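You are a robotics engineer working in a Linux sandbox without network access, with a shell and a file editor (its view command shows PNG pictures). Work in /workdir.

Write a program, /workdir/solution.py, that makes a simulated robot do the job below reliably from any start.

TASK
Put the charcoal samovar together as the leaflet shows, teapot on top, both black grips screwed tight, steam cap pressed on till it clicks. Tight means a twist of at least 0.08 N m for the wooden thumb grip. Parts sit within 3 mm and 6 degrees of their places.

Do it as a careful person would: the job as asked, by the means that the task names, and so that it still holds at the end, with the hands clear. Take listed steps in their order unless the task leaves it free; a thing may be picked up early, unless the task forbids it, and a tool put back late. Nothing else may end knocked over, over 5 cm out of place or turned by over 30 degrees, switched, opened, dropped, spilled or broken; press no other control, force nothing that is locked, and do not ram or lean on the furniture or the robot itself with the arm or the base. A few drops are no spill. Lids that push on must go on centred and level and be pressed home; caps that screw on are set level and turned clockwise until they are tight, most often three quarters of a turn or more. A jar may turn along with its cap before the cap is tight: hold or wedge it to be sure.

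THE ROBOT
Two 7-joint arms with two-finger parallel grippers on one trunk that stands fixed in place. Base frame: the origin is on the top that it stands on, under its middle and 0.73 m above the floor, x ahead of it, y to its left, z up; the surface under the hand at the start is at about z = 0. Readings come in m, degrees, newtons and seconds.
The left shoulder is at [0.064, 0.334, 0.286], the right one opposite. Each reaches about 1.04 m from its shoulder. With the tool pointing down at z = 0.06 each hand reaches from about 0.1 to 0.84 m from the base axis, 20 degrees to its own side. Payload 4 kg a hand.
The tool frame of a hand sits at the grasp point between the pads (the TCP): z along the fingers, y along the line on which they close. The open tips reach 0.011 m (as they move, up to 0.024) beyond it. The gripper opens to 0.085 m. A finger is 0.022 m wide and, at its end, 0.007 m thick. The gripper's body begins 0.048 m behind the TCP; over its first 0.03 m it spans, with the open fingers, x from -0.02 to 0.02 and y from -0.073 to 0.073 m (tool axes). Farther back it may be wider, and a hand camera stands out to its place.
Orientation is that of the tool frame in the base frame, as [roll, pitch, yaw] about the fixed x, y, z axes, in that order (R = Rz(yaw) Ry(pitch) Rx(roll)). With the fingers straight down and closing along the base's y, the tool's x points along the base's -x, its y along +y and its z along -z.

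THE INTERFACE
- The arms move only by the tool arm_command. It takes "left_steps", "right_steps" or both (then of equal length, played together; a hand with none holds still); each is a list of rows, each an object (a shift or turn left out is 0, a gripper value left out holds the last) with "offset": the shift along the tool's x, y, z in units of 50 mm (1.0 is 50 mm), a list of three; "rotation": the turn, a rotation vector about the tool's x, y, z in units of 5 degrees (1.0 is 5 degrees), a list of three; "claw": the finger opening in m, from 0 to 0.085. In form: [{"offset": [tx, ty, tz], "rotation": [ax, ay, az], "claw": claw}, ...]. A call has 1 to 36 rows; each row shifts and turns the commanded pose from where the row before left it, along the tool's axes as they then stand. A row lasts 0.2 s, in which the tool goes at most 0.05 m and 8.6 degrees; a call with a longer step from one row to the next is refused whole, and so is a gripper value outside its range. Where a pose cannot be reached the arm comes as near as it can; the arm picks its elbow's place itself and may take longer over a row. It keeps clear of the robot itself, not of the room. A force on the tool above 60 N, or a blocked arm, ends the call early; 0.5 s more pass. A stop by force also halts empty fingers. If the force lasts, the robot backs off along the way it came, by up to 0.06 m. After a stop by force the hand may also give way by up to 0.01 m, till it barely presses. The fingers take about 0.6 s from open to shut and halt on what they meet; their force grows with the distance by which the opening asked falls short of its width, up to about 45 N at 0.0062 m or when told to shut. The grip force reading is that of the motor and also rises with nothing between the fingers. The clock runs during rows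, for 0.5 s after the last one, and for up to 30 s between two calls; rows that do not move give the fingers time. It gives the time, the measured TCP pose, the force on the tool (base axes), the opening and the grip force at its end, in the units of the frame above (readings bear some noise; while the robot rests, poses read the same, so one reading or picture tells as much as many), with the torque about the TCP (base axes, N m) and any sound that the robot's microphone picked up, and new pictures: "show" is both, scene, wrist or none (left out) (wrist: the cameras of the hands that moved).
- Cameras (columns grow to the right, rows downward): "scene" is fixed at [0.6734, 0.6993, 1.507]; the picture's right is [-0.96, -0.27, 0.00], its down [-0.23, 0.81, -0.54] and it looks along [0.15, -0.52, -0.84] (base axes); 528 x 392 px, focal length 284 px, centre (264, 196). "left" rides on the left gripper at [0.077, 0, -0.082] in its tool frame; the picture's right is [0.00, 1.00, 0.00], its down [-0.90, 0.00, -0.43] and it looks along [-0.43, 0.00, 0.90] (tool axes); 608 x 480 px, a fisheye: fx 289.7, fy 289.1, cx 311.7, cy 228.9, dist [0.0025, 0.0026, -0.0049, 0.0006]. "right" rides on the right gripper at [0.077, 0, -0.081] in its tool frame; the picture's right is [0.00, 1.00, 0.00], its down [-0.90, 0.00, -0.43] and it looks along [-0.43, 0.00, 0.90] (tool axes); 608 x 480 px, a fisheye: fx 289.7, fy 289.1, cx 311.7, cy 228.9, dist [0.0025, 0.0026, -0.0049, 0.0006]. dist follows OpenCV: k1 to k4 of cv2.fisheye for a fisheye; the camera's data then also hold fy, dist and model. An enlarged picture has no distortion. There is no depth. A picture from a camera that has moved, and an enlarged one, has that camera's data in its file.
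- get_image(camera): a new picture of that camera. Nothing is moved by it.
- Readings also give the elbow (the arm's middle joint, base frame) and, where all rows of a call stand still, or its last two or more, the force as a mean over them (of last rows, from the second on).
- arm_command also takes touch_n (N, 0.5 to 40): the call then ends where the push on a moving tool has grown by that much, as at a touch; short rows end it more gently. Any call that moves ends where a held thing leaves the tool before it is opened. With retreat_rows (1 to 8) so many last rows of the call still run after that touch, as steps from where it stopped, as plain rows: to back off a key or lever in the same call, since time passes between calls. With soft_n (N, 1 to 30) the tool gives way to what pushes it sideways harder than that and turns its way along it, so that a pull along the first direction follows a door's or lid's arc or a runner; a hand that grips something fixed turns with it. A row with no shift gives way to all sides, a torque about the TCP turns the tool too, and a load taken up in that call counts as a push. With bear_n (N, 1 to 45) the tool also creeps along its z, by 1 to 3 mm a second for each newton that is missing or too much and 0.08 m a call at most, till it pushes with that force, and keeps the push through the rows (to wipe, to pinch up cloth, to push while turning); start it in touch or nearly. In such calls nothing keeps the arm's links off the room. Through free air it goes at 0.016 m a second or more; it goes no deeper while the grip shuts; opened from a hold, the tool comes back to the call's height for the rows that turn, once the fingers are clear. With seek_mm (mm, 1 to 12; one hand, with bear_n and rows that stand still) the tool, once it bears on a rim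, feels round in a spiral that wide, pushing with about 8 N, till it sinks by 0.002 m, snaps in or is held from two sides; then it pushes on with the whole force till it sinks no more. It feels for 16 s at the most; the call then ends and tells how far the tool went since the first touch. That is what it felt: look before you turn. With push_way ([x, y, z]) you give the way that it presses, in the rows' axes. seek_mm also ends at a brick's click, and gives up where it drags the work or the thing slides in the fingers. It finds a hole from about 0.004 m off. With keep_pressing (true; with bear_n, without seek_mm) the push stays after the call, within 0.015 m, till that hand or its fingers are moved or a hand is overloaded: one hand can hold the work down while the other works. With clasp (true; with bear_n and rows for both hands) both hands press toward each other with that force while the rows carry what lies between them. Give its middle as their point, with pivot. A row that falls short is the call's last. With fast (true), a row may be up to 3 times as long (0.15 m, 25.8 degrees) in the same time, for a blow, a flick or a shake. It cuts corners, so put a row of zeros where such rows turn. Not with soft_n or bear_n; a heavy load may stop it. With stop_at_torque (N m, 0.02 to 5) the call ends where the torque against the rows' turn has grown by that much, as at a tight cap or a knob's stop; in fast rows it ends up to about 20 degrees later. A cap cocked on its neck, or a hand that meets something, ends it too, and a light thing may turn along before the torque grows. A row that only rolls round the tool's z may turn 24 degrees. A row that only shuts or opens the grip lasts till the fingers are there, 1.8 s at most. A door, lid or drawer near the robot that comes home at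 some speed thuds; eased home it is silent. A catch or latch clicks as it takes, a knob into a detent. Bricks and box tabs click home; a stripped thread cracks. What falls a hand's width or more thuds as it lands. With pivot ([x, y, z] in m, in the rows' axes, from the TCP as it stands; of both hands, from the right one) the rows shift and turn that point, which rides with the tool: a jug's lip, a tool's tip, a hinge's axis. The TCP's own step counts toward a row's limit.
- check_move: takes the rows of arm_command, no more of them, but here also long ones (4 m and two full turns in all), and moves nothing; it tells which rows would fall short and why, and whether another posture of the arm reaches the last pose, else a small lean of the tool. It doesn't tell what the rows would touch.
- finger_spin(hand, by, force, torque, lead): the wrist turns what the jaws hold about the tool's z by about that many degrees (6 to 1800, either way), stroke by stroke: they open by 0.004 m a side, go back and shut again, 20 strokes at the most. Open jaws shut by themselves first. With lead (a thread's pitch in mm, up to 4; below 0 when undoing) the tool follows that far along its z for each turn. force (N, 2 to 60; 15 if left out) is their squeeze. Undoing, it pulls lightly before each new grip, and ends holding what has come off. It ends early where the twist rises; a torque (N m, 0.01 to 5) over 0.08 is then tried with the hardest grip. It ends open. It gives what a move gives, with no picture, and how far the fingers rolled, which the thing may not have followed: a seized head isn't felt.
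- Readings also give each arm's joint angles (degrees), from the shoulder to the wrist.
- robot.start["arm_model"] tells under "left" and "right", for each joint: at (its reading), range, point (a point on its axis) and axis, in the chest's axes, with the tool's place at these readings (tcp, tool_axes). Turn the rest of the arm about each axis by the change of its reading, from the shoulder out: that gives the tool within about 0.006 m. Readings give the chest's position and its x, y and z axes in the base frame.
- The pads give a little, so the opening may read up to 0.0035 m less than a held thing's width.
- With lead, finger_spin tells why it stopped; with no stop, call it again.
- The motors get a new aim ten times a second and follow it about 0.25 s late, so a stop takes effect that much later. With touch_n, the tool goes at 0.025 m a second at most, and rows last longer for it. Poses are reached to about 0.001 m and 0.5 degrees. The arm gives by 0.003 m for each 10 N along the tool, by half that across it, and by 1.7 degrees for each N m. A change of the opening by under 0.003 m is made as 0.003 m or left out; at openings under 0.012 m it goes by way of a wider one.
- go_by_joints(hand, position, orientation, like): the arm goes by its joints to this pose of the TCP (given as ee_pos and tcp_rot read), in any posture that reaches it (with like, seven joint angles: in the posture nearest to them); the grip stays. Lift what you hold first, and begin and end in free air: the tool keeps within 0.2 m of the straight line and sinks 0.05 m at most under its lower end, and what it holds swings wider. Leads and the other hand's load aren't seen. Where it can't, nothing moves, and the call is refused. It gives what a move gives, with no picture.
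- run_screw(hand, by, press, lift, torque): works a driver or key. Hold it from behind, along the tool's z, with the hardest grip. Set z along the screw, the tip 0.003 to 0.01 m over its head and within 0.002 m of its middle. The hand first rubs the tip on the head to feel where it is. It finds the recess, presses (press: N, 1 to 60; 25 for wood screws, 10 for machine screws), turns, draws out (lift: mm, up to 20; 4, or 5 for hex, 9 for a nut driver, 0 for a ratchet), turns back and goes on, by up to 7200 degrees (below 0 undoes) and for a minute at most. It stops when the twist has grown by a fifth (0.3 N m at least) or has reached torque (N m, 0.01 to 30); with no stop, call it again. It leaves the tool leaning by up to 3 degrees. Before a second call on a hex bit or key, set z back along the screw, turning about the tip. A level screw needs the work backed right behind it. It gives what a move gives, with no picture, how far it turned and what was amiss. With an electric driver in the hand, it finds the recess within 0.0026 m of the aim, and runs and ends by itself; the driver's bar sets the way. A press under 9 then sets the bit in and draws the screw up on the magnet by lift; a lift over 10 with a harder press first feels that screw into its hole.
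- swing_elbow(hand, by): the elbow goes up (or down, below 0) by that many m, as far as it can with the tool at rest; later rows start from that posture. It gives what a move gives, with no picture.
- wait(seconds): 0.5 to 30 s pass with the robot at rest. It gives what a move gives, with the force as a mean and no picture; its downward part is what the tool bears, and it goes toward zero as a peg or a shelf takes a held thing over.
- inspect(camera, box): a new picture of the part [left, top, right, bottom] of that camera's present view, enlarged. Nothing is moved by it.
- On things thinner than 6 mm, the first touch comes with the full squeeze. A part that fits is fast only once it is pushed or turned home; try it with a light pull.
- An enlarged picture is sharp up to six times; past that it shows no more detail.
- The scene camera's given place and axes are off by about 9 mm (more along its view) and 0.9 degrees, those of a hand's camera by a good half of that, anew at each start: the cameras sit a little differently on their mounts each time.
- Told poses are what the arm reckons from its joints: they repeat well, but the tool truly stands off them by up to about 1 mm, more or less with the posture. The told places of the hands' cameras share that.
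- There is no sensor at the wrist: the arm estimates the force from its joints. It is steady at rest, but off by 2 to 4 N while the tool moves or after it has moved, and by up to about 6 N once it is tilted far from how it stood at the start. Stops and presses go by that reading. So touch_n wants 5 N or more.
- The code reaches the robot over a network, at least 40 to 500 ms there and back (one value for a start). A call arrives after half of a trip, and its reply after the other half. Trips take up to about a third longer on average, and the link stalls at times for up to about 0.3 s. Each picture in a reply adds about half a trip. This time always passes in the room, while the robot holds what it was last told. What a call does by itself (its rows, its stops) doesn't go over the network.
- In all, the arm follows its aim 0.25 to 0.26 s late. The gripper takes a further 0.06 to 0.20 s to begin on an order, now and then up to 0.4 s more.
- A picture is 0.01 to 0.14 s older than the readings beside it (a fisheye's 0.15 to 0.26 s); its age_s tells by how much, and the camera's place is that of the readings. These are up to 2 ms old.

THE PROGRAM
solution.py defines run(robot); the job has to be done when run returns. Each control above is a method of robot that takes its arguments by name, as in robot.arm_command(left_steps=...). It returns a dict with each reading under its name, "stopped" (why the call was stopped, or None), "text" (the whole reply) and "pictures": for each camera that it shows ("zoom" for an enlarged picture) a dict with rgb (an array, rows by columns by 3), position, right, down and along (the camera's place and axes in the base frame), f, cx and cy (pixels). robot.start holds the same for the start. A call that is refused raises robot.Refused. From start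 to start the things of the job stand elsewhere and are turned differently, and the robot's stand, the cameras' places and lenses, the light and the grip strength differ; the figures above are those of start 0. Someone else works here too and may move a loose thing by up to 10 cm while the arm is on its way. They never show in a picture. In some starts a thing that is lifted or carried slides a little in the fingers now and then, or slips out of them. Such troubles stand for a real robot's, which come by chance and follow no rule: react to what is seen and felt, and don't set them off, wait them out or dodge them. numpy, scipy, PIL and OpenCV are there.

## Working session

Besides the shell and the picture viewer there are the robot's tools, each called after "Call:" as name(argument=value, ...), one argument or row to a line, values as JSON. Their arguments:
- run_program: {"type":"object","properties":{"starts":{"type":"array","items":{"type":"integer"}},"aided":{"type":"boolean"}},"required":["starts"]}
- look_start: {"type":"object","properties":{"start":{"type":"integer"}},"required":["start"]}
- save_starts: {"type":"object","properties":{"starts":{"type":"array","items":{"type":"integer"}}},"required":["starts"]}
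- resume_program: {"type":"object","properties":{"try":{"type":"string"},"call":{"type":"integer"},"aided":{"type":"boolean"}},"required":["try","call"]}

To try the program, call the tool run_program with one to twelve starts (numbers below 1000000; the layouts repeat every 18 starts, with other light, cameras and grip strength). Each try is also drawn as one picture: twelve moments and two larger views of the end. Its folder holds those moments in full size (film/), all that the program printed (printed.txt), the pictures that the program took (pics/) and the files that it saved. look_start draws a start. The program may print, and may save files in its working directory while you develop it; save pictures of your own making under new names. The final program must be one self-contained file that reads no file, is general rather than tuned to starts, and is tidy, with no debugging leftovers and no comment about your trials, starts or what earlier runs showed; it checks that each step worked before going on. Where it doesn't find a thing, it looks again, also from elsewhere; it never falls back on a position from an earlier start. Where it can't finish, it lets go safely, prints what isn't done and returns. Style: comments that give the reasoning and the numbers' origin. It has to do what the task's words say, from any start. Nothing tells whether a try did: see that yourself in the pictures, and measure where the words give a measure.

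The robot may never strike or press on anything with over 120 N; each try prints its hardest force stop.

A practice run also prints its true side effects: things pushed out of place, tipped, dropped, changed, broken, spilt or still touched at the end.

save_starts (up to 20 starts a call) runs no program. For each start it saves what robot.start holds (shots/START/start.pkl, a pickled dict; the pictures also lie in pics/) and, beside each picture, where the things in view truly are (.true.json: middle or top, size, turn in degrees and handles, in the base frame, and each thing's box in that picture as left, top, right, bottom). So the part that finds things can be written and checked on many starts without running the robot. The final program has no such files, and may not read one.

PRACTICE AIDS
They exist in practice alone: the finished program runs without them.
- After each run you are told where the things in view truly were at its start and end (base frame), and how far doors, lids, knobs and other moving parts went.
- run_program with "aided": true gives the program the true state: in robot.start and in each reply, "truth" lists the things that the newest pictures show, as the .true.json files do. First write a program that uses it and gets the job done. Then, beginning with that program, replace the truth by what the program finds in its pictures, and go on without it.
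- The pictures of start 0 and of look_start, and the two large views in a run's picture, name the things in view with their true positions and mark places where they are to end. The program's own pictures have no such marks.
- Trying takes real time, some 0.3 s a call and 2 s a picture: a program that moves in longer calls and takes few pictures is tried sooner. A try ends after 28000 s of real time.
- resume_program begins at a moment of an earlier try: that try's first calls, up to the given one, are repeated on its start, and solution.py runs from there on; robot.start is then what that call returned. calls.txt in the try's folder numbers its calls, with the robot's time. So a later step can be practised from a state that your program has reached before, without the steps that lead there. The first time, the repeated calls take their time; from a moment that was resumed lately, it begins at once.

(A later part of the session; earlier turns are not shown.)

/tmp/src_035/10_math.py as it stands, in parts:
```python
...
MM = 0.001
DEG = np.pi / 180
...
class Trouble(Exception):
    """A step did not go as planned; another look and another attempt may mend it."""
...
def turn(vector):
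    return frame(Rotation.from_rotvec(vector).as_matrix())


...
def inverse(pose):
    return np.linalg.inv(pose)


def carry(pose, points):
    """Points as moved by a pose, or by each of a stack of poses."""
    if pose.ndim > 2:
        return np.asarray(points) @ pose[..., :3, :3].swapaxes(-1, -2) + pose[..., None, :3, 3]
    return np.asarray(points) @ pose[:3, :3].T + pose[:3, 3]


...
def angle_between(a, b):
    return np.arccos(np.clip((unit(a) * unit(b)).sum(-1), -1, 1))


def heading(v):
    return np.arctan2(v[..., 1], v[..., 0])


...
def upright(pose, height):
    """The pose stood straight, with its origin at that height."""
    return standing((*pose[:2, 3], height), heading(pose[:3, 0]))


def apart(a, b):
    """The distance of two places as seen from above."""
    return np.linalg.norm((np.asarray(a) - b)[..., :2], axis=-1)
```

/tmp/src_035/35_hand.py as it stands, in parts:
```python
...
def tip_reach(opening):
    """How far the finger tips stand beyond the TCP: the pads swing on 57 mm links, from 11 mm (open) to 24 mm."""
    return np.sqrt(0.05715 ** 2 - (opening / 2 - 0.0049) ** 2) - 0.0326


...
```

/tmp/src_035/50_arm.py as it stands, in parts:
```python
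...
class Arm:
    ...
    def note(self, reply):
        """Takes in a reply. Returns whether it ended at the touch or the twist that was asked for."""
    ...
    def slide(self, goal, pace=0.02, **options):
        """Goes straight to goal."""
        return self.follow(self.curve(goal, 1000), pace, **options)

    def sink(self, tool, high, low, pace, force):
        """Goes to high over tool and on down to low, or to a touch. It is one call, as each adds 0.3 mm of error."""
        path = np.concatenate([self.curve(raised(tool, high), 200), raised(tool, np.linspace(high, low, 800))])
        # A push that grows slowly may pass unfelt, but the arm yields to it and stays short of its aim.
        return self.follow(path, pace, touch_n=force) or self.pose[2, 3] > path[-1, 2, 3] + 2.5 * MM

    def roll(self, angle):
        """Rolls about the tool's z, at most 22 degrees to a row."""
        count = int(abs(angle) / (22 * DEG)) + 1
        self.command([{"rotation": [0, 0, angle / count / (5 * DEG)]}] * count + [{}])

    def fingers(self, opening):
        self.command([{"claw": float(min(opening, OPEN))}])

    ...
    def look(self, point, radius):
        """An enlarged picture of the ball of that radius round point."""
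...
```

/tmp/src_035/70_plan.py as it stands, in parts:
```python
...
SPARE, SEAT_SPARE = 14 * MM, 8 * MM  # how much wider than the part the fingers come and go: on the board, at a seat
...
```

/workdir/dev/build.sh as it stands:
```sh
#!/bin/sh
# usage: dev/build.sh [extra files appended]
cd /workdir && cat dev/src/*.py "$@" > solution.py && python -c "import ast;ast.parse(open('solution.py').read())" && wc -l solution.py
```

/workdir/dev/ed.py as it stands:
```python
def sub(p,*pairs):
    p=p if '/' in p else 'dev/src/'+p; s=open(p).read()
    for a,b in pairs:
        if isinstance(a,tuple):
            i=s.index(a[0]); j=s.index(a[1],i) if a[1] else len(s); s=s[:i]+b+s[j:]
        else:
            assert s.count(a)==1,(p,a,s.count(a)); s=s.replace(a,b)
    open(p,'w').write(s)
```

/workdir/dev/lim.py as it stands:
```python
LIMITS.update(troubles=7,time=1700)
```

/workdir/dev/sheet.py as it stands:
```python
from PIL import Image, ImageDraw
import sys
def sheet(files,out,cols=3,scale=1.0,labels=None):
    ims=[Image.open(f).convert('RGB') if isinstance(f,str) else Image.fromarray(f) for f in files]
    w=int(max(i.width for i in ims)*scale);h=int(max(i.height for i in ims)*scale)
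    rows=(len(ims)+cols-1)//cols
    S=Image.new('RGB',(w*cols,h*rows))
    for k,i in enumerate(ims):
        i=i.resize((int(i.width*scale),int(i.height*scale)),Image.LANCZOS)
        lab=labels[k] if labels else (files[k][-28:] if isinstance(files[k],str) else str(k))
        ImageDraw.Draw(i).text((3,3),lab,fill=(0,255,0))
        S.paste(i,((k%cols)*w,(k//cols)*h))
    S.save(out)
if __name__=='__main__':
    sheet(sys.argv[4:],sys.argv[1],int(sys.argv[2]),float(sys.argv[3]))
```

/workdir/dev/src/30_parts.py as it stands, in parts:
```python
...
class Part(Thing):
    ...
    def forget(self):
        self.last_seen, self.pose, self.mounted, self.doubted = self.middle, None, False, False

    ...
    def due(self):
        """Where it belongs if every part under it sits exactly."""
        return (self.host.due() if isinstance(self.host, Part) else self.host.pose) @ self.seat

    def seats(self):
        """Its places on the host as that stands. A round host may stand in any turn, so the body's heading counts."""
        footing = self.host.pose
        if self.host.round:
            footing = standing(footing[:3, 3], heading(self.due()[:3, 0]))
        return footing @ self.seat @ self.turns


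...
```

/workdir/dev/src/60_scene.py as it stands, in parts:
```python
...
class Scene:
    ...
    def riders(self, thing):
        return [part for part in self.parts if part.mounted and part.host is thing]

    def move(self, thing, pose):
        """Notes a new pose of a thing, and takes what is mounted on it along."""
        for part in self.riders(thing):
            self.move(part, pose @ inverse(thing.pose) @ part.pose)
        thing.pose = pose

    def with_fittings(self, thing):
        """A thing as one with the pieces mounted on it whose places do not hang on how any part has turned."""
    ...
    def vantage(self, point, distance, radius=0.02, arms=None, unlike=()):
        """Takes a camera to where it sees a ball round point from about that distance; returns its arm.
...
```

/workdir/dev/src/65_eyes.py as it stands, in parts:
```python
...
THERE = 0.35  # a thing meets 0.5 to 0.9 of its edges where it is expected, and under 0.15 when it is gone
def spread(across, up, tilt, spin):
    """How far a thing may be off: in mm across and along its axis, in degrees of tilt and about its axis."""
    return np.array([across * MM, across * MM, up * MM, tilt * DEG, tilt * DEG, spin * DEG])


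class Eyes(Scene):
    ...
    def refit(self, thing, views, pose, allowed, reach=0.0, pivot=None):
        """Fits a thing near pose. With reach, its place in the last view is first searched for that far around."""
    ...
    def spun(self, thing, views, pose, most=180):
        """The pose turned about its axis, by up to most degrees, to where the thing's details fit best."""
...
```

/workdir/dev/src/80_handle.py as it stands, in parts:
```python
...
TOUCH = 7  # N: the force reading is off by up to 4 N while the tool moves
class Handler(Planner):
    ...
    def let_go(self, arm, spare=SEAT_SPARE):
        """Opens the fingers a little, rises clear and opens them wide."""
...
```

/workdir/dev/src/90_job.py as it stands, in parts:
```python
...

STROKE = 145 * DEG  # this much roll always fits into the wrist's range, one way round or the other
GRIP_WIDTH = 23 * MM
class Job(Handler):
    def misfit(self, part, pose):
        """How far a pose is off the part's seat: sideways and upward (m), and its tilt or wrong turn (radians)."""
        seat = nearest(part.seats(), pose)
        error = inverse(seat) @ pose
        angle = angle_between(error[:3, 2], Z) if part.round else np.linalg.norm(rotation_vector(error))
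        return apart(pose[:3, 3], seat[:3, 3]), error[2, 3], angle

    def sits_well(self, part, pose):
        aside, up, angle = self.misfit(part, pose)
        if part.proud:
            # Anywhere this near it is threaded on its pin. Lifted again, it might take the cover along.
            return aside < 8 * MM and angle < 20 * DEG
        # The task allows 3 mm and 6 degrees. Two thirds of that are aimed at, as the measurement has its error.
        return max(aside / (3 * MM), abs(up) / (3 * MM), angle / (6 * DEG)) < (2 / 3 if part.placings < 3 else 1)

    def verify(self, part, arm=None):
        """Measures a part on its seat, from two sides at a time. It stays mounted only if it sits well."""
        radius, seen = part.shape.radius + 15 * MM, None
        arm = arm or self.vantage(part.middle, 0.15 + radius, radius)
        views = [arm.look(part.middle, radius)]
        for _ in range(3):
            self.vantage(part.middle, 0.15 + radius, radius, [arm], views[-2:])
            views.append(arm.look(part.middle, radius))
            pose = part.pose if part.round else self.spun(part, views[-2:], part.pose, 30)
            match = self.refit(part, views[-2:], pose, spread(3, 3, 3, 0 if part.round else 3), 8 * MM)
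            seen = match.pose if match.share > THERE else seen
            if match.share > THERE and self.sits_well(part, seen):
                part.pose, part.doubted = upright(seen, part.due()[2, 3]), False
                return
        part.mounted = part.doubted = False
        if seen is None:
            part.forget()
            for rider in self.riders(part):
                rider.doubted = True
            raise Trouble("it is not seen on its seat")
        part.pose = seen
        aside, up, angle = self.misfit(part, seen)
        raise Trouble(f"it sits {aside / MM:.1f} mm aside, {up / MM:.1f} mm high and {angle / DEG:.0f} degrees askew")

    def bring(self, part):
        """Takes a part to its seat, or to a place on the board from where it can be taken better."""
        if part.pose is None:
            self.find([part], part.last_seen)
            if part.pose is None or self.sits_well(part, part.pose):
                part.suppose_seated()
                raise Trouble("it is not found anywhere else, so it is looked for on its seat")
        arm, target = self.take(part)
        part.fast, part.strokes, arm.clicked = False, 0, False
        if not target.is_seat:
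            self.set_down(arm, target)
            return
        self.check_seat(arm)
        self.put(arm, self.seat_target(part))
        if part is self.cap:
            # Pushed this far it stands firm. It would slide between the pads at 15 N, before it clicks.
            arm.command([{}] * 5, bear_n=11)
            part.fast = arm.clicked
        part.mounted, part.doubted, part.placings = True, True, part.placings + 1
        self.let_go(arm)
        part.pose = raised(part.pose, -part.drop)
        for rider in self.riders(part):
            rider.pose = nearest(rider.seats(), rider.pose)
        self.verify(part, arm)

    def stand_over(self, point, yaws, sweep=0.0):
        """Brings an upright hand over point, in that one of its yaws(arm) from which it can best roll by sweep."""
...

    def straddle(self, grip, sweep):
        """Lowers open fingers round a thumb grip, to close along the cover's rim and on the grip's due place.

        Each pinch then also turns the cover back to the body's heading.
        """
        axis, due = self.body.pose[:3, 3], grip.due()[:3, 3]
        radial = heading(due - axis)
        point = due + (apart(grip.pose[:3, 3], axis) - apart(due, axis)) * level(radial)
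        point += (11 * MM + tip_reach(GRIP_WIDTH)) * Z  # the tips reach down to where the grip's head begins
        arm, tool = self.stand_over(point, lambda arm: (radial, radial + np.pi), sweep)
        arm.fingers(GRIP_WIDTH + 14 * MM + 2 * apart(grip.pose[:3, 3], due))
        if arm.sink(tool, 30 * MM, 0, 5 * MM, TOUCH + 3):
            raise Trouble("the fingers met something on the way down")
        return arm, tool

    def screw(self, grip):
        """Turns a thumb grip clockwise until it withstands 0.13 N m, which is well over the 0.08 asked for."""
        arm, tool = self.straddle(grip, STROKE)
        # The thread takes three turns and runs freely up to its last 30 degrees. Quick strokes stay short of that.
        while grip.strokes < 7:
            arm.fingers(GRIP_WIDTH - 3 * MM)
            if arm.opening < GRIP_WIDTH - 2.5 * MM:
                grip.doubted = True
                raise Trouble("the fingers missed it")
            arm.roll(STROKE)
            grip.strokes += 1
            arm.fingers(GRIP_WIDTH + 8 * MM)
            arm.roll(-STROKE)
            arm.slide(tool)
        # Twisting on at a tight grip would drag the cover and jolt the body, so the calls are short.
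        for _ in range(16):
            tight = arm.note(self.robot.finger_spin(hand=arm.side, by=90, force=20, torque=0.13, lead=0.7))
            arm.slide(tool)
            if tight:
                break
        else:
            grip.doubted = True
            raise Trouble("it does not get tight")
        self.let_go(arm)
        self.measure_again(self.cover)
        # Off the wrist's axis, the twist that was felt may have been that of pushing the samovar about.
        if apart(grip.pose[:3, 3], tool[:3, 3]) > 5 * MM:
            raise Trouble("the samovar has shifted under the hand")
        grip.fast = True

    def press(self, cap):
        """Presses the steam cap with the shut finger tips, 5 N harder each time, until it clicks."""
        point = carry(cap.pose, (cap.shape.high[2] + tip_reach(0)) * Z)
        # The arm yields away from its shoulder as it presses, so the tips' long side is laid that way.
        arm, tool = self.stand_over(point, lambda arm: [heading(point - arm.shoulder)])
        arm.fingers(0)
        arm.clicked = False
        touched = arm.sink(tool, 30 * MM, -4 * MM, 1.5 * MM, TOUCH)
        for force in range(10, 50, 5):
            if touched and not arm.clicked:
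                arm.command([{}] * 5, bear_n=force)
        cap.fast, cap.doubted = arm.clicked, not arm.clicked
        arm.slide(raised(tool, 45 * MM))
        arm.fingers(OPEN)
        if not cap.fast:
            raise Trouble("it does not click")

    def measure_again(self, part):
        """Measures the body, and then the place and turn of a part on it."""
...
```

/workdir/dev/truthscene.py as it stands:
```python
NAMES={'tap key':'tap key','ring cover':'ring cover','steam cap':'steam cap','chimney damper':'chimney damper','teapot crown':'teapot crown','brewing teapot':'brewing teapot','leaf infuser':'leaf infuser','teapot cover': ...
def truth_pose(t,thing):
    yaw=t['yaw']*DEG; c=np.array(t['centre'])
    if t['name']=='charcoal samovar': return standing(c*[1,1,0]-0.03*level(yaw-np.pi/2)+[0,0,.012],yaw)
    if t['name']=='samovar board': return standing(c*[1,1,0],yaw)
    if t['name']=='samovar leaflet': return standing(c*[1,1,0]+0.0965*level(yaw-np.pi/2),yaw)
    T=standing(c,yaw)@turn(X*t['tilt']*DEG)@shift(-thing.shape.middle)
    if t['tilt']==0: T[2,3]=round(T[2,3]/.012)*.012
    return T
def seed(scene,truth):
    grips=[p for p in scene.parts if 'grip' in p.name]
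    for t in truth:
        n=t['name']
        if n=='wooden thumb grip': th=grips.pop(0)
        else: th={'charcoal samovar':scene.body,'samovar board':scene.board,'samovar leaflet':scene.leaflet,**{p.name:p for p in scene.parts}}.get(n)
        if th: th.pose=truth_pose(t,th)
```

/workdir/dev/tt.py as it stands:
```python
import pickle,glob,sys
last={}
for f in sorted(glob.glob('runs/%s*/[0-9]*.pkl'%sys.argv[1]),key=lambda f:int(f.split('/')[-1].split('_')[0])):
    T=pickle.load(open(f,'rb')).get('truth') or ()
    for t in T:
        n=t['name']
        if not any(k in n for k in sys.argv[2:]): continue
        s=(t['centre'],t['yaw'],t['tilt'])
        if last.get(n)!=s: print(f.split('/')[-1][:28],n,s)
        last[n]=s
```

```bash
cd /workdir && export OMP_NUM_THREADS=1 && python - <<'E'
exec(open('dev/ed.py').read())
sub('90_job.py',
("STROKE = 145 * DEG","STROKE = 147 * DEG"),
(('    def misfit(','    def bring('),'''    def misfit(self, part, pose):
        """How far a pose is off the part's seat: sideways and upward (m), and its tilt (radians)."""
        error = inverse(part.seats()[0]) @ pose
        return apart(error[:3, 3], 0), error[2, 3], angle_between(error[:3, 2], Z)

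    def sits_well(self, part, pose):
        """Whether a part may stay on its seat. A wrong turn about its axis does not count: true_up mends that."""
        aside, up, tilt = self.misfit(part, pose)
        if part.proud:
            # Anywhere this near it is threaded on its pin. Lifted again, it might take the cover along.
            return aside < 8 * MM and tilt < 20 * DEG
        # The task allows 3 mm and 6 degrees. Two thirds of that are aimed at, as the measurement has its error.
        return max(aside / (3 * MM), abs(up) / (3 * MM), tilt / (6 * DEG)) < (2 / 3 if part.placings < 3 else 1)

    def accept(self, part, pose):
        """Notes where a part that sits well has been seen."""
        part.doubted = False
        if part.proud:  # it has no play on its pin, so its place tells how the cover is turned
            error = heading(carry(inverse(part.host.pose), pose[:3, 3])) - heading(part.seat[:3, 3])
            self.move(part.host, part.host.pose @ turn(Z * error))
            part.pose = part.seats()[0]
        else:
            self.move(part, upright(pose, part.due()[2, 3]))

    def verify(self, part, arm=None):
        """Measures a part on its seat, from two sides at a time. It stays mounted only if it sits well."""
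        whole, radius, seen = self.with_fittings(part), part.shape.radius + 15 * MM, None
        arm = arm or self.vantage(part.middle, 0.15 + radius, radius)
        views = [arm.look(part.middle, radius)]
        for _ in range(3):
            self.vantage(part.middle, 0.15 + radius, radius, [arm], views[-2:])
            views.append(arm.look(part.middle, radius))
            pose = part.pose if part.round else self.spun(whole, views[-2:], part.pose, 30)
            match = self.refit(whole, views[-2:], pose, spread(3, 3, 3, 0 if part.round else 3), 8 * MM)
            seen = match.pose if match.share > THERE else seen
            if match.share > THERE and self.sits_well(part, seen):
                self.accept(part, seen)
                return
        part.mounted = part.doubted = False
        if seen is None:
            part.forget()
            for rider in self.riders(part):
                rider.doubted = True
            raise Trouble("it is not seen on its seat")
        self.move(part, seen)
        aside, up, tilt = self.misfit(part, seen)
        raise Trouble(f"it sits {aside / MM:.1f} mm aside, {up / MM:.1f} mm high and {tilt / DEG:.0f} degrees askew")

'''),
(('    def straddle(','    def press('),'''    def screw(self, grip):
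        """Turns a thumb grip clockwise until it withstands 0.13 N m, which is well over the 0.08 asked for."""
        # The fingers close along the cover's rim, so they hold the cover against the twist. The tips reach down to
        # where the grip's head begins.
        radial, stood = heading(grip.pose[:3, 3] - self.cover.pose[:3, 3]), self.body.pose
        point = grip.pose[:3, 3] + (11 * MM + tip_reach(GRIP_WIDTH)) * Z
        arm, tool = self.stand_over(point, lambda arm: (radial, radial + np.pi), STROKE)
        arm.fingers(GRIP_WIDTH + SPARE)
        if arm.sink(tool, 30 * MM, 0, 5 * MM, TOUCH + 3):
            grip.doubted = True
            raise Trouble("the fingers met something on the way down")
        # The thread takes three turns and runs freely up to its last 30 degrees. Quick strokes stay short of that.
        while grip.strokes < 7:
            arm.fingers(GRIP_WIDTH - 3 * MM)
            if arm.opening < GRIP_WIDTH - 2.5 * MM:
                grip.doubted = True
                raise Trouble("the fingers missed it")
            arm.roll(STROKE)
            grip.strokes += 1
            arm.fingers(GRIP_WIDTH + 8 * MM)
            arm.roll(-STROKE)
            arm.slide(tool)
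        # Twisting on at a tight grip would drag the cover and jolt the body, so the calls are short.
        for _ in range(20):
            tight = arm.note(self.robot.finger_spin(hand=arm.side, by=70, force=20, torque=0.13, lead=0.7))
            arm.slide(tool)
            if tight:
                break
        else:
            grip.doubted = True
            raise Trouble("it does not get tight")
        self.let_go(arm)
        self.measure_again(self.cover)
        # The twist that was felt may have been that of pushing the samovar about.
        if apart(self.body.pose[:3, 3], stood[:3, 3]) > 5 * MM:
            raise Trouble("the samovar has shifted under the hand")
        grip.fast = True

'''))
E
grep -n "straddle" dev/src/* dev/hooks.py; sed -n 1,30p dev/t28.py
```

```text
# Monte Carlo of the planner chain for parts that lie anyhow
exec(open('dev/dv.py').read())
class R: pass
def rests(p):
    c=p.shape.cloud-p.shape.middle
    if p.name=='tap key': return [turn(X*a*DEG) for a in (100.5,-100.5)]
    a=np.arange(10,181); h=np.array([-carry(turn(Y*t*DEG),c)[:,2].min() for t in a]); h=np.r_[h,h[-2]]
    return [turn(Y*a[i]*DEG) for i in range(1,len(a)) if h[i]<h[i-1] and h[i]<=h[i+1] and h[i]<=h[max(0,i-8):i+9].min()]
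rng=np.random.default_rng(int(sys.argv[1])); names=sys.argv[3:]
for it in range(int(sys.argv[2])):
    n=int(rng.choice([0,1,2,3,4,5,6,7,8,9,10,11,12,13,15,16,17]))
    r=R(); r.start=pickle.load(open('shots/%d/start.pkl'%n,'rb'))
    S=Job(r); seed(S,truth(n))
    for a in S.arms: a.pose=a.home
    if S.leaflet.pose is None: S.leaflet.pose=dict(pickle.load(open(sorted(glob.glob('runs/01[67]_start%d/*spot.pkl'%n))[0],'rb'))['things'])['leaflet']
    odd=pickle.load(open('viz/odd.pkl','rb')).get(n,{})
    S.peg.pose=odd['peg'][0] if 'peg' in odd else standing((*S.key.pose[:2,3],BOARD_TOP)) if S.key.pose is not None else None
    for p in S.parts:
        if p.pose is not None and not p.large and (not names or any(k in p.name for k in names)) and p.name[:5]!='right':
            R_=rests(p); w=R_[rng.integers(len(R_))] if p.name=='tap key' or rng.random()<.5 else np.eye(4)
            while 1:
                pos=S.body.pose[:3,3]*(1,1,0)+rng.uniform(.06,.135)*level(rng.uniform(0,7)); P=standing(pos,rng.uniform(0,7))@w@shift(-p.shape.middle)
                P=raised(P,-S.height(carry(P,p.shape.cloud)))
                if S.gap(carry(P,p.shape.cloud),S.things(p))>1*MM and .15<pos[0]<.72: break
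            p.pose=P; s='%2d %-14s tilt %3.0f b%4.0f a%4.0f d%3.0f:'%(n,p.name[-14:],angle_between(P[:3,2],Z)/DEG,heading(carry(inverse(S.body.pose),pos))/DEG,heading(pos-S.body.pose[:3,3])/DEG,apart(pos,S.body.pose[:3,3])*1e3); t0=time.time()
            for k in range(7):
                try: pl=S.plan(p)
                except Trouble as e: s+=' NO GRASP'; break
                a=pl.arm; T=p.pose@pl.grasp
                a.pose=raised(T,HOVER); a.load=p; a.opening=pl.width
```

```bash
cd /workdir && dev/build.sh dev/truthscene.py dev/hooks.py dev/lim.py
```

```text
2188 solution.py
```

Call:
run_program(
  starts=[0,6,11,15,16,9],
  aided=true,
)

```text
start 0: the program ran to its end; ended at 918 s after 501 calls; force stops 0; side effects: none; picture: runs/041_start0/film.png
truly, at the start (base frame, m): charcoal samovar middle [0.456, -0.102, 0.112], turned 135.0 degrees; tap key middle [0.663, -0.082, 0.042], turned -48.0 degrees; ring cover middle [0.615, -0.321, 0.025], turned -44.0 degrees; chimney damper middle [0.732, -0.212, 0.025], turned -117.0 degrees; teapot crown middle [0.595, 0.001, 0.035], turned -75.0 degrees; brewing teapot middle [0.218, -0.003, 0.045], turned 83.0 degrees; leaf infuser middle [0.187, 0.269, 0.031], turned -49.0 degrees; teapot cover middle [0.367, 0.19, 0.027], turned -37.0 degrees; wooden thumb grip middle [0.617, -0.129, 0.025], turned -60.0 degrees; wooden thumb grip middle [0.7, -0.109, 0.025], turned -17.0 degrees; steam cap middle [0.67, -0.2, 0.021], turned -177.0 degrees; samovar leaflet middle [0.35, -0.463, 0.133], turned 147.0 degrees; samovar board middle [0.48, -0.078, 0.018], turned 135.0 degrees
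truly, at the end (base frame, m): charcoal samovar middle [0.455, -0.103, 0.112], turned 136.0 degrees; tap key middle [0.503, -0.053, 0.12], turned -44.0 degrees; ring cover middle [0.434, -0.124, 0.184], turned 135.0 degrees; chimney damper middle [0.434, -0.125, 0.217], turned -101.0 degrees; teapot crown middle [0.434, -0.125, 0.22], turned -75.0 degrees; brewing teapot middle [0.434, -0.125, 0.27], turned 135.0 degrees; leaf infuser middle [0.434, -0.125, 0.285], turned -49.0 degrees; teapot cover middle [0.434, -0.126, 0.311], turned -37.0 degrees; wooden thumb grip middle [0.473, -0.163, 0.196], turned -73.0 degrees; wooden thumb grip middle [0.395, -0.085, 0.196], turned -61.0 degrees; steam cap middle [0.472, -0.085, 0.192], turned -178.0 degrees; samovar leaflet middle [0.35, -0.463, 0.133], turned 147.0 degrees
['The samovar is put together.', 'END t918 cpu 152']

start 6: the program ran to its end; ended at 979 s after 503 calls; force stops 0; side effects: none; picture: runs/041_start6/film.png
truly, at the start (base frame, m): charcoal samovar middle [0.511, -0.033, 0.112], turned 46.0 degrees; tap key middle [0.693, -0.187, 0.042], turned 118.0 degrees; ring cover middle [0.595, -0.305, 0.025], turned -40.0 degrees; chimney damper middle [0.424, -0.233, 0.025], turned -164.0 degrees; teapot crown middle [0.335, -0.101, 0.035], turned -125.0 degrees; brewing teapot middle [0.211, 0.036, 0.045], turned 82.0 degrees; leaf infuser middle [0.319, 0.312, 0.031], turned -168.0 degrees; teapot cover middle [0.305, 0.181, 0.027], turned 151.0 degrees; wooden thumb grip middle [0.727, -0.404, 0.025], turned -146.0 degrees; wooden thumb grip middle [0.779, -0.305, 0.025], turned 132.0 degrees; steam cap middle [0.858, -0.211, 0.021], turned 48.0 degrees; samovar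 board middle [0.465, -0.046, 0.018], turned 135.0 degrees; samovar leaflet middle [0.453, -0.523, 0.133], turned 145.0 degrees
truly, at the end (base frame, m): charcoal samovar middle [0.512, -0.033, 0.112], turned 46.0 degrees; tap key middle [0.561, -0.082, 0.12], turned -134.0 degrees; ring cover middle [0.49, -0.011, 0.184], turned 45.0 degrees; teapot crown middle [0.49, -0.012, 0.22], turned -63.0 degrees; brewing teapot middle [0.49, -0.012, 0.27], turned 46.0 degrees; leaf infuser middle [0.49, -0.012, 0.285], turned -164.0 degrees; teapot cover middle [0.49, -0.011, 0.311], turned 152.0 degrees; wooden thumb grip middle [0.528, 0.028, 0.196], turned -78.0 degrees; wooden thumb grip middle [0.451, -0.05, 0.196], turned 139.0 degrees; steam cap middle [0.529, -0.05, 0.192], turned 47.0 degrees; samovar leaflet middle [0.453, -0.523, 0.133], turned 145.0 degrees
['The samovar is put together.', 'END t979 cpu 141']

start 11: the program ran to its end; ended at 1119 s after 691 calls; force stops 0; side effects: none; picture: runs/041_start11/film.png
truly, at the start (base frame, m): charcoal samovar middle [0.476, -0.045, 0.112], turned 131.0 degrees; tap key middle [0.701, -0.183, 0.042], turned 73.0 degrees; ring cover middle [0.572, -0.247, 0.025], turned 134.0 degrees; chimney damper middle [0.766, -0.361, 0.025], turned -1.0 degrees; teapot crown middle [0.28, 0.23, 0.035], turned 126.0 degrees; brewing teapot middle [0.203, 0.161, 0.045], turned 132.0 degrees; leaf infuser middle [0.263, 0.006, 0.031], turned -32.0 degrees; teapot cover middle [0.22, 0.34, 0.027], turned 53.0 degrees; wooden thumb grip middle [0.793, -0.184, 0.025], turned 92.0 degrees; wooden thumb grip middle [0.649, -0.159, 0.025], turned 165.0 degrees; steam cap middle [0.6, -0.423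, 0.021], turned 168.0 degrees; samovar leaflet middle [0.403, -0.541, 0.133], turned 127.0 degrees; samovar board middle [0.449, -0.04, 0.018], turned 134.0 degrees
truly, at the end (base frame, m): charcoal samovar middle [0.476, -0.045, 0.112], turned 131.0 degrees; tap key middle [0.528, 0.0, 0.12], turned 130.0 degrees; ring cover middle [0.452, -0.065, 0.184], turned 131.0 degrees; chimney damper middle [0.453, -0.066, 0.217], turned -5.0 degrees; teapot crown middle [0.453, -0.065, 0.22], turned 122.0 degrees; brewing teapot middle [0.453, -0.066, 0.27], turned 131.0 degrees; leaf infuser middle [0.452, -0.065, 0.285], turned -34.0 degrees; teapot cover middle [0.452, -0.065, 0.311], turned 94.0 degrees; wooden thumb grip middle [0.489, -0.106, 0.196], turned -40.0 degrees; wooden thumb grip middle [0.416, -0.024, 0.196], turned 177.0 degrees; steam cap middle [0.494, -0.029, 0.192], turned 164.0 degrees; samovar leaflet middle [0.403, -0.541, 0.133], turned 127.0 degrees
['The samovar is put together.', 'END t1118 cpu 165']

start 15: the program ran to its end; ended at 903 s after 498 calls; force stops 0; side effects: none; picture: runs/041_start15/film.png
truly, at the start (base frame, m): charcoal samovar middle [0.408, -0.029, 0.112], turned -149.0 degrees; tap key middle [0.742, -0.257, 0.042], turned -156.0 degrees; ring cover middle [0.576, -0.177, 0.025], turned 41.0 degrees; chimney damper middle [0.76, -0.325, 0.025], turned 101.0 degrees; teapot crown middle [0.501, 0.146, 0.035], turned 77.0 degrees; brewing teapot middle [0.26, 0.18, 0.045], turned 6.0 degrees; leaf infuser middle [0.161, 0.306, 0.031], turned 39.0 degrees; teapot cover middle [0.349, 0.322, 0.02], turned -137.0 degrees; wooden thumb grip middle [0.681, -0.059, 0.025], turned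 -121.0 degrees; wooden thumb grip middle [0.761, -0.143, 0.025], turned 34.0 degrees; steam cap middle [0.614, -0.323, 0.021], turned 54.0 degrees; samovar board middle [0.443, -0.024, 0.018], turned 135.0 degrees; samovar leaflet middle [0.403, -0.451, 0.133], turned 141.0 degrees
truly, at the end (base frame, m): charcoal samovar middle [0.408, -0.029, 0.112], turned -149.0 degrees; tap key middle [0.373, 0.031, 0.12], turned -149.0 degrees; ring cover middle [0.423, -0.055, 0.184], turned -149.0 degrees; teapot crown middle [0.424, -0.055, 0.22], turned 77.0 degrees; brewing teapot middle [0.424, -0.055, 0.27], turned -149.0 degrees; leaf infuser middle [0.424, -0.055, 0.285], turned 55.0 degrees; teapot cover middle [0.424, -0.055, 0.311], turned -148.0 degrees; wooden thumb grip middle [0.47, -0.026, 0.196], turned -121.0 degrees; wooden thumb grip middle [0.376, -0.083, 0.196], turned 38.0 degrees; samovar leaflet middle [0.403, -0.451, 0.133], turned 141.0 degrees
['The samovar is put together.', 'END t903 cpu 134']

start 16: the program ran to its end; ended at 331 s after 174 calls; force stops 0; side effects: none; picture: runs/041_start16/film.png
truly, at the start (base frame, m): charcoal samovar middle [0.509, -0.014, 0.112], turned -44.0 degrees; tap key middle [0.762, -0.314, 0.042], turned 116.0 degrees; ring cover middle [0.626, -0.222, 0.025], turned 137.0 degrees; chimney damper middle [0.551, -0.296, 0.025], turned -42.0 degrees; teapot crown middle [0.295, 0.36, 0.035], turned 92.0 degrees; brewing teapot middle [0.214, 0.127, 0.045], turned 126.0 degrees; leaf infuser middle [0.398, 0.109, 0.031], turned 112.0 degrees; teapot cover middle [0.17, 0.331, 0.021], turned 113.0 degrees; wooden thumb grip middle [0.816, -0.255, 0.025], turned 155.0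 degrees; wooden thumb grip middle [0.648, -0.083, 0.025], turned -36.0 degrees; steam cap middle [0.77, -0.206, 0.021], turned -72.0 degrees; samovar leaflet middle [0.423, -0.474, 0.133], turned 120.0 degrees; samovar board middle [0.491, -0.021, 0.018], turned 137.0 degrees
truly, at the end (base frame, m): charcoal samovar middle [0.509, -0.014, 0.112], turned -44.0 degrees; tap key middle [0.462, -0.063, 0.12], turned 136.0 degrees; ring cover middle [0.532, 0.008, 0.184], turned -44.0 degrees; chimney damper middle [0.551, -0.296, 0.025], turned -42.0 degrees; teapot crown middle [0.295, 0.36, 0.035], turned 92.0 degrees; brewing teapot middle [0.214, 0.127, 0.045], turned 126.0 degrees; leaf infuser middle [0.398, 0.109, 0.031], turned 112.0 degrees; teapot cover middle [0.17, 0.331, 0.02], turned 113.0 degrees; wooden thumb grip middle [0.816, -0.255, 0.025], turned 155.0 degrees; steam cap middle [0.77, -0.206, 0.021], turned -72.0 degrees; samovar board middle [0.491, -0.021, 0.018], turned 137.0 degrees
['left thumb grip: no grasp is within reach', 'END t331 cpu 103']

start 9: the program ran to its end; ended at 996 s after 531 calls; force stops 0; side effects: none; picture: runs/041_start9/film.png
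truly, at the start (base frame, m): charcoal samovar middle [0.447, -0.095, 0.112], turned -53.0 degrees; tap key middle [0.772, -0.311, 0.042], turned 44.0 degrees; ring cover middle [0.579, -0.285, 0.025], turned 118.0 degrees; chimney damper middle [0.725, -0.132, 0.025], turned -107.0 degrees; teapot crown middle [0.482, 0.186, 0.03], turned -140.0 degrees; brewing teapot middle [0.194, 0.135, 0.045], turned -166.0 degrees; leaf infuser middle [0.298, -0.01, 0.031], turned 63.0 degrees; teapot cover middle [0.228, 0.304, 0.027], turned 139.0 degrees; wooden thumb grip middle [0.849, -0.246, 0.025], turned 0.0 degrees; wooden thumb grip middle [0.71, -0.379, 0.025], turned -103.0 degrees; steam cap middle [0.632, -0.021, 0.021], turned -56.0 degrees; samovar board middle [0.469, -0.053, 0.018], turned 136.0 degrees; samovar leaflet middle [0.429, -0.472, 0.133], turned 135.0 degrees
truly, at the end (base frame, m): charcoal samovar middle [0.444, -0.092, 0.112], turned -51.0 degrees; tap key middle [0.391, -0.136, 0.12], turned 129.0 degrees; ring cover middle [0.468, -0.073, 0.184], turned -51.0 degrees; teapot crown middle [0.468, -0.072, 0.22], turned -147.0 degrees; brewing teapot middle [0.468, -0.072, 0.27], turned -51.0 degrees; leaf infuser middle [0.468, -0.073, 0.285], turned 58.0 degrees; teapot cover middle [0.468, -0.072, 0.311], turned 133.0 degrees; wooden thumb grip middle [0.503, -0.115, 0.196], turned -6.0 degrees; wooden thumb grip middle [0.433, -0.03, 0.196], turned -93.0 degrees; steam cap middle [0.425, -0.108, 0.192], turned -47.0 degrees; samovar leaflet middle [0.429, -0.472, 0.133], turned 135.0 degrees
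['The samovar is put together.', 'END t996 cpu 133']
```

```bash
cd /workdir && sh dev/lg.sh 041 | cut -c1-150 | grep -v "^    aside\|seat$" 
```

```text
== /workdir/runs/041_start0/log.txt
t90 bearings, fix ['[-7.6 -1.1 -7. ] [-0.3 -0.1  0.2]', '[-5.1  2.8 -4.1] [ 0.2 -0.2  0.3]'] ['[1.7 1.7 0. ] [0.  0.  0.3]', '[ 0.4 -0.4  0. ] [0.  0.
    key aside 0.3 up 0.8 ang 0.0 due 0.3
    cover aside 0.9 up 0.4 ang 0.2 due 0.9
    grip aside 0.7 up 2.9 ang 0.4 due 0.9
    t 390.4 right STOP twist ['fingers rolled: 32.0'] F [2.0, -0.3, -0.5] op 0.0343
    grip aside 1.0 up 2.4 ang 0.3 due 2.1
    t 536.4 right STOP twist ['fingers rolled: 32.0'] F [2.7, -0.9, -0.6] op 0.0332
    cap aside 0.1 up 1.5 ang 0.3 due 1.8
    t 613.1 right STOP  ['heard: snap'] F [-0.5, -2.2, 20.0] op 0.0
    cover aside 0.2 up 0.1 ang 0.1 due 0.2
  099_tap_key sh 0.45 len 676 d [-0.2  0.4  0. ] [ 0.  0. -0.] TRUE [-0. -1. -0.] tilt 0/0 dyaw -180
    damper aside 0.2 up 0.1 ang 0.3 due 0.2
    crown aside 0.6 up -0.4 ang 0.1 due 0.6
    teapot aside 1.4 up 0.3 ang 0.2 due 0.3
  elbow right [-0.02 -0.01  0.54] -> [ 0.08 -0.05  0.6 ] lean 1
  elbow right [0.05 0.01 0.54] -> [ 0.11 -0.01  0.56] lean 0
  elbow right [0.04 0.01 0.54] -> [ 0.08 -0.    0.55] lean 0
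    infuser aside 2.1 up -1.9 ang 0.3 due 1.7
    infuser aside 2.0 up -0.6 ang 0.2 due 1.7
    infuser aside 1.3 up -0.5 ang 0.0 due 1.0
  elbow right [ 0.15 -0.01  0.55] -> [ 0.2  -0.04  0.56] lean 0
  sink False [ 1.4 -0.6 -1. ] F [1.0, 0.3, 2.1] op 14.1
    cover aside 1.5 up -1.0 ang 0.2 due 1.0
The samovar is put together.
END t918 cpu 152
empty spots 6
== /workdir/runs/041_start11/log.txt
t93 bearings, fix ['[-6.6  4.3 -5.9] [-0.4 -0.3 -0.2]', '[-4.4 -2.3 -0.9] [-0.1 -0.2 -0.2]'] ['[0.4 0.8 0. ] [ 0.   0.  -0.1]', '[-0.1  0.6  0. ] [ 0.
    key aside 0.7 up 0.3 ang 0.2 due 0.7
    cover aside 0.4 up -0.1 ang 0.1 due 0.4
  057_examine_left_thumb_grip anew 0.00 -0 GONE
left thumb grip: it is no longer where it was
  t275 060_spot FOUND thumb grip 0.75 349 TRUE [-0.  0.  0.] tilt 127/128
    grip aside 254.8 up -149.4 ang 127.2 due 254.5
t275 left thumb grip right cost 3.78 w 23 lean 37 tip [-4.  0. 11.] REST
  061_examine_left_thumb_grip anew 0.70 645 d [-0.3  0.1 -0.4] [ 0.6 -0.9 -0. ] TRUE [0. 0. 0.] tilt 128/128
  elbow right [ 0.38 -0.44  0.54] -> [ 0.38 -0.42  0.55] lean 28
  064_examine_left_thumb_grip anew 0.76 662 d [-6.2 10.   3.3] [ -5.3 -38.2  -1.8] TRUE [ 0. -1. -0.] tilt 90/90
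t310 left thumb grip right cost 3.52 w 23 lean 10 tip [-4.  0. 17.] REST
  065_examine_left_thumb_grip anew 0.72 689 d [-0.1  0.5 -0.6] [-0.1 -0.1  0. ] TRUE [ 1. -1. -0.] tilt 91/90
  068_examine_left_thumb_grip anew 0.71 478 d [-21.5  -5.3  11.8] [-56.2 -84.9   9.9] TRUE [-0. -0.  0.] tilt 128/128
t342 left thumb grip right cost 5.29 w 23 lean 11 tip [-3.  1. 19.] REST
  069_examine_left_thumb_grip anew 0.78 735 d [-0.4  0.8 -0.8] [-0.4  0.  -0. ] TRUE [ 0. -1.  0.] tilt 128/128
  elbow right [ 0.37 -0.52  0.5 ] -> [ 0.37 -0.39  0.56] lean 29
  elbow right [ 0.4  -0.54  0.42] -> [ 0.42 -0.49  0.43] lean 64
  072_examine_left_thumb_grip anew 0.68 602 d [-5.8  3.6  4.6] [-12.8 -36.   -1.8] TRUE [ 0.  0. -0.] tilt 91/90
  073_examine_left_thumb_grip anew 0.71 670 d [-0.4 -0.9 -0.7] [-0.3  0.6  0. ] TRUE [-1. -0. -0.] tilt 90/90
    grip aside 0.4 up 2.3 ang 0.3 due 0.7
    t 524.5 left STOP twist ['fingers rolled: 42.0'] F [-0.8, 0.1, 1.8] op 0.0347
    grip aside 0.6 up 2.7 ang 0.1 due 0.8
    t 675.8 right STOP twist ['fingers rolled: 41.0'] F [0.2, -1.1, -0.6] op 0.0344
    cap aside 0.5 up 1.9 ang 0.2 due 1.9
    t 752.6 right STOP  ['heard: snap'] F [-2.2, -2.7, 24.9] op 0.0
    cover aside 0.3 up 0.3 ang 0.3 due 0.3
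  115_tap_key sh 0.47 len 686 d [ 0.2 -0.2 -0. ] [0.  0.  0.2] TRUE [ 0. -0. -0.] tilt 0/0 dyaw 0
    damper aside 0.7 up 1.0 ang 0.3 due 0.7
    crown aside 0.6 up -0.0 ang 0.4 due 0.6
  elbow right [ 0.25 -0.17  0.62] -> [ 0.21 -0.16  0.64] lean 1
  elbow right [ 0.22 -0.13  0.62] -> [ 0.19 -0.12  0.63] lean 0
    teapot aside 0.5 up 0.5 ang 0.2 due 0.4
    infuser aside 0.2 up 0.7 ang 0.1 due 0.5
  NO REACH right [0.22 0.34 0.11] [0.7  1.34 1.4  0.75]
  NO REACH right [0.22 0.34 0.11] [ 0.7   1.34  1.4  -0.82]
  NO REACH right [0.22 0.34 0.11] [0.7  1.34 1.4  0.23]
  NO REACH right [0.22 0.34 0.11] [ 0.7   1.34  1.4  -0.29]
  NO REACH right [0.22 0.34 0.11] [ 0.7   1.34  1.4  -1.34]
  NO REACH right [0.22 0.34 0.11] [0.7  1.34 1.4  1.28]
teapot cover: no grasp works out
  NO REACH right [0.22 0.34 0.11] [ 0.7   1.34  1.4  -1.87]
  NO REACH right [0.22 0.34 0.11] [0.7  1.34 1.4  1.8 ]
  NO REACH right [0.22 0.34 0.11] [0.7  1.34 1.4  2.32]
  NO REACH right [0.22 0.34 0.11] [ 0.7   1.34  1.4  -2.39]
  NO REACH right [0.22 0.34 0.11] [0.7  1.34 1.4  2.85]
    cover aside 0.9 up 0.4 ang 0.0 due 0.5
The samovar is put together.
END t1118 cpu 165
empty spots 5
== /workdir/runs/041_start15/log.txt
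t85 bearings, fix ['[-2.8  3.3 10.8] [-0.1  0.4  0.4]', '[ 1.  -0.8  0.9] [ 0.1 -0.2 -0.4]'] ['[1.2 1.7 0. ] [0.  0.  0.5]', '[0.3 0.9 0. ] [0.  0.  0
  t148 032_spot FOUND apot cover 0.85 816 TRUE [-1. -1.  0.] tilt 28/28
  040_tap_key sh 0.46 len 1004 d [-0.5 -0.2 -0.7] [ 0.3  0.2 -0.2] TRUE [-1. -1. -1.] tilt 0/0 dyaw 180
    key aside 0.6 up -1.0 ang 0.3 due 0.6
  sink False [ 0.8  1.3 -0.3] F [0.5, 0.9, -1.8] op 48.4
    cover aside 0.9 up -0.3 ang 0.4 due 0.9
    grip aside 0.3 up 2.5 ang 0.8 due 0.9
    t 368.2 right STOP  ['fingers rolled: 70.0'] F [-0.7, -1.2, -0.3] op 0.0348
    t 383.1 right STOP twist ['fingers rolled: 2.0'] F [0.3, -0.5, 0.6] op 0.0348
    grip aside 0.7 up 2.6 ang 0.8 due 0.7
    t 524.2 right STOP  ['fingers rolled: 70.0'] F [-1.2, 0.1, 0.1] op 0.0348
    t 539.0 right STOP twist ['fingers rolled: 2.0'] F [-0.2, -0.3, -2.3] op 0.0348
    cap aside 0.7 up 1.1 ang 0.2 due 0.5
    t 610.8 right STOP  ['heard: snap'] F [-2.8, -3.1, 12.7] op 0.0
    cover aside 0.3 up -0.3 ang 0.3 due 0.3
  091_tap_key sh 0.42 len 498 d [ 0.  -0.5 -0. ] [0.  0.  0.1] TRUE [-2. -1. -0.] tilt 0/0 dyaw -180
  sink False [ 1.5  0.9 -0.2] F [-1.8, -1.5, 2.0] op 13.7
  100_chimney_damper sh 0.40 len 1523 d [-1.  -0.7  0.5] [-0.2  0.4  0. ] TRUE [-0. -1. -0.] tilt 0/0
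    damper aside 0.5 up 0.3 ang 0.4 due 0.5
    crown aside 0.4 up -0.1 ang 0.2 due 0.4
    teapot aside 0.8 up 0.1 ang 0.7 due 0.2
t756 leaf infuser right cost 3.35 w 51 lean 10 tip [-1.  0. 32.] REST
    infuser aside 0.6 up 0.3 ang 0.1 due 0.5
  135_examine_teapot_cover anew 0.93 1248 d [0.6 0.2 0.1] [ 1.  -0.8  0. ] TRUE [-1. -0.  0.] tilt 26/26
    cover aside 0.5 up 0.2 ang 0.1 due 0.9
  148_tap_key sh 0.48 len 724 d [-0.2 -0.4 -0. ] [0.  0.  0.1] TRUE [-1. -0. -0.] tilt 0/0 dyaw 180
The samovar is put together.
END t903 cpu 134
empty spots 0
== /workdir/runs/041_start16/log.txt
t94 bearings, fix ['[ 5.8 -1.5 12.6] [ 0.1 -0.3 -0.5]', '[-0.3  2.5  3.8] [ 0.  -0.1  0.3]'] ['[-0.7 -0.   0. ] [0. 0. 0.]', '[ 0.3 -1.   0. ] [0. 0. 
  t103 016_spot FOUND apot cover 0.79 696 | peg 0.39 35 TRUE [ 1. -0. -0.] tilt 28/28
    key aside 0.9 up -0.1 ang 0.1 due 0.9
    cover aside 0.6 up -0.0 ang 0.1 due 0.6
    t 271.9 right STOP stopped in row 8 (right hand): the held thing left the tool; the commanded pose is now the ['heard: thud'] F [0.5, 0.6, 0.9] op
left thumb grip: the right arm was stopped (stopped in row 8 (right hand): the held thing left the tool; the commanded pose is now the measured one)
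  t285 059_spot FOUND thumb grip 0.77 285 TRUE [-0.  1. -1.] tilt 92/90
    grip aside 152.8 up -159.2 ang 91.6 due 153.2
left thumb grip: no grasp is within reach
left thumb grip: no grasp is within reach
left thumb grip: no grasp is within reach
left thumb grip: no grasp is within reach
left thumb grip: no grasp is within reach
left thumb grip: no grasp is within reach
left thumb grip: no grasp is within reach
END t331 cpu 103
empty spots 2
== /workdir/runs/041_start6/log.txt
t94 bearings, fix ['[-1.6 -1.5 -1.6] [ 0.  -0.2 -0.8]', '[-7.4  4.7 -1.9] [ 0.   0.2 -0.3]'] ['[-0.2 -0.1  0. ] [ 0.   0.  -0.1]', '[-0.8 -1.   0. ] [
    key aside 0.7 up 0.2 ang 0.2 due 0.7
    cover aside 0.9 up -0.0 ang 0.1 due 0.9
  sink True [-0.   0.   6.9] F [-1.6, 0.3, -0.3] op 22.2
    grip aside 0.3 up 1.9 ang 1.0 due 1.0
    t 399.9 right STOP twist ['fingers rolled: 42.0'] F [1.2, -0.4, 0.9] op 0.0347
    grip aside 0.6 up 2.6 ang 0.7 due 1.4
    t 553.5 right STOP twist ['fingers rolled: 32.0'] F [0.0, 0.3, 0.5] op 0.0343
    cap aside 1.4 up 0.7 ang 0.2 due 0.3
    t 634.5 right STOP  ['heard: snap'] F [-4.4, -3.7, 24.5] op 0.0
    cover aside 0.7 up 0.1 ang 0.1 due 0.7
    damper aside 0.1 up -0.3 ang 0.2 due 0.1
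teapot crown: the fingers did not close on it
  103_examine_teapot_crown anew 0.00 -0 GONE
teapot crown: it is no longer where it was
    crown aside 105.9 up -185.0 ang 0.0 due 105.9
  NO REACH left [ 0.41 -0.1   0.12] [ 0.6  -1.15  1.27 -1.21]
  LOAD MOVED [-0.6 -2.1 -0.1] [-0.4 -0.4  0.3]  TRUE [1. 1. 0.] tilt 1/0
    crown aside 1.0 up 0.7 ang 0.4 due 1.0
  elbow right [ 0.28 -0.25  0.63] -> [ 0.15 -0.21  0.68] lean 0
    teapot aside 0.7 up 0.1 ang 0.3 due 1.0
    infuser aside 0.2 up 0.2 ang 0.1 due 1.0
    cover aside 0.4 up -0.0 ang 0.0 due 0.7
  146_tap_key sh 0.46 len 581 d [-0.1  0.6  0. ] [ 0.  0. -0.] TRUE [ 1.  1. -0.] tilt 0/0 dyaw 0
The samovar is put together.
END t979 cpu 141
empty spots 1
== /workdir/runs/041_start9/log.txt
t89 bearings, fix ['[-3.5  0.9 -3.5] [-0.2 -0.4 -0.2]', '[ 7.4 -1.   4.3] [0.2 0.1 0.1]'] ['[-1.3  0.9  0. ] [ 0.   0.  -0.1]', '[-1.4  0.4  0. ] [0. 
  t135 025_spot FOUND apot crown 0.85 1828 TRUE [ 3. -1. -0.] tilt 22/22
    key aside 0.5 up -0.1 ang 0.3 due 0.5
    cover aside 0.8 up -0.2 ang 0.2 due 0.8
    grip aside 0.7 up 2.1 ang 0.3 due 1.3
    t 373.2 right STOP  ['fingers rolled: 70.0'] F [0.6, -0.5, -0.3] op 0.0348
    t 383.9 right STOP  ['fingers rolled: 70.0'] F [-0.4, 1.2, -0.2] op 0.0348
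    t 394.4 right STOP  ['fingers rolled: 70.0'] F [1.0, 0.9, -1.9] op 0.0348
    t 410.7 right STOP twist ['fingers rolled: 12.0'] F [-0.3, -1.3, -0.8] op 0.0344
left thumb grip: the samovar has shifted under the hand
    t 446.9 right STOP twist ['fingers rolled: 2.0'] F [0.2, -0.6, -1.8] op 0.0344
  070_examine_right_thumb_grip anew 0.81 879 d [-0.7  0.5  0. ] [ 0.  0. -0.] TRUE [ 411. -222. -171.] tilt 0/0
    grip aside 0.1 up 2.8 ang 0.8 due 6.3
    t 592.9 right STOP twist ['fingers rolled: 53.0'] F [1.4, -0.5, -2.0] op 0.0344
    cap aside 0.5 up 1.7 ang 0.1 due 7.4
    t 666.8 right STOP  ['heard: snap'] F [-4.8, -2.9, 20.4] op 0.0
    cover aside 0.8 up 0.1 ang 0.1 due 0.8
  100_tap_key sh 0.48 len 599 d [-0.3 -0.7  0. ] [ 0.   0.  -0.1] TRUE [ 1. -1. -0.] tilt 0/0 dyaw -1
    damper aside 0.2 up 0.2 ang 0.1 due 0.2
  114_examine_teapot_crown anew 0.80 2434 d [-1.2  1.  -0.2] [ 0.2 -0.5  0. ] TRUE [ 0. -1. -0.] tilt 21/21
    crown aside 0.1 up 0.1 ang 0.3 due 0.1
  elbow right [ 0.28 -0.22  0.63] -> [ 0.21 -0.2   0.66] lean 0
  elbow right [ 0.24 -0.11  0.6 ] -> [ 0.22 -0.11  0.61] lean 0
    teapot aside 1.2 up 1.0 ang 0.3 due 1.2
    infuser aside 0.3 up 0.4 ang 0.2 due 0.9
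    cover aside 0.3 up -0.1 ang 0.1 due 0.6
  152_samovar_body sh 0.49 len 820 d [-0.4  0.4  0. ] [0.  0.  0.1] TRUE [1.8 0.8] 1
  153_tap_key sh 0.47 len 545 d [0.1 1.9 0. ] [ 0.   0.  -6.1] TRUE [ 1. -1. -0.] tilt 0/0 dyaw 0
The samovar is put together.
END t996 cpu 133
empty spots 1
```

```bash
cd /workdir && tail -22 runs/041_start16/log.txt | cut -c1-170 | head -14; python dev/tt.py 041_start9 "ring cover" "charcoal samovar" | sed -n 1,60p; grep -n "finger_spin" runs/041_start9/calls.txt | cut -c1-200; python dev/sheet.py /tmp/s.png 3 0.9 runs/041_start16/05[6-9]*.jpg runs/041_start16/060*.jpg
```

```text
  t285 059_spot FOUND thumb grip 0.77 285 TRUE [-0.  1. -1.] tilt 92/90
  MISFIT left thumb grip aside 152.8 up -159.2 ang 91.6 due 153.2
left thumb grip: no grasp is within reach
  060_samovar_body sh 0.84 len 1459 d [ 0.1 -0.  -0. ] [ 0.  0. -0.] TRUE [1.9 1.8] -0
t294 call 159 ADVANCE left thumb grip
left thumb grip: no grasp is within reach
  061_samovar_body sh 0.82 len 1452 d [-0.2 -0.1 -0. ] [0. 0. 0.] TRUE [1.7 1.9] -0
t301 call 162 ADVANCE left thumb grip
left thumb grip: no grasp is within reach
  062_samovar_body sh 0.80 len 1482 d [-0.   0.2  0. ] [ 0.  0. -0.] TRUE [1.8 2. ] -0
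t309 call 165 ADVANCE left thumb grip
left thumb grip: no grasp is within reach
  063_samovar_body sh 0.85 len 1193 d [ 0.2 -0.3  0. ] [0.  0.  0.1] TRUE [1.7 1.7] -0
t316 call 168 ADVANCE left thumb grip
003_samovar_body.pkl charcoal samovar ([0.447, -0.095, 0.112], -53.0, 0)
003_samovar_body.pkl ring cover ([0.579, -0.285, 0.025], 118.0, 0)
044_held_ring_cover.pkl ring cover ([0.58, -0.285, 0.085], 118.0, 0)
046_samovar_body.pkl ring cover ([0.591, -0.116, 0.305], -52.0, 0)
051_held_ring_cover.pkl ring cover ([0.471, -0.078, 0.235], -53.0, 0)
052_ring_cover.pkl ring cover ([0.472, -0.076, 0.184], -53.0, 0)
063_samovar_body.pkl charcoal samovar ([0.444, -0.092, 0.112], -51.0, 0)
063_samovar_body.pkl ring cover ([0.468, -0.072, 0.184], -57.0, 0)
067_samovar_body.pkl ring cover ([0.468, -0.072, 0.184], -58.0, 0)
094_samovar_body.pkl ring cover ([0.468, -0.073, 0.184], -51.0, 0)
195:195 373.2 s finger_spin
197:197 383.9 s finger_spin
199:199 394.4 s finger_spin
201:201 410.7 s finger_spin
219:219 446.9 s finger_spin
293:293 592.9 s finger_spin
```

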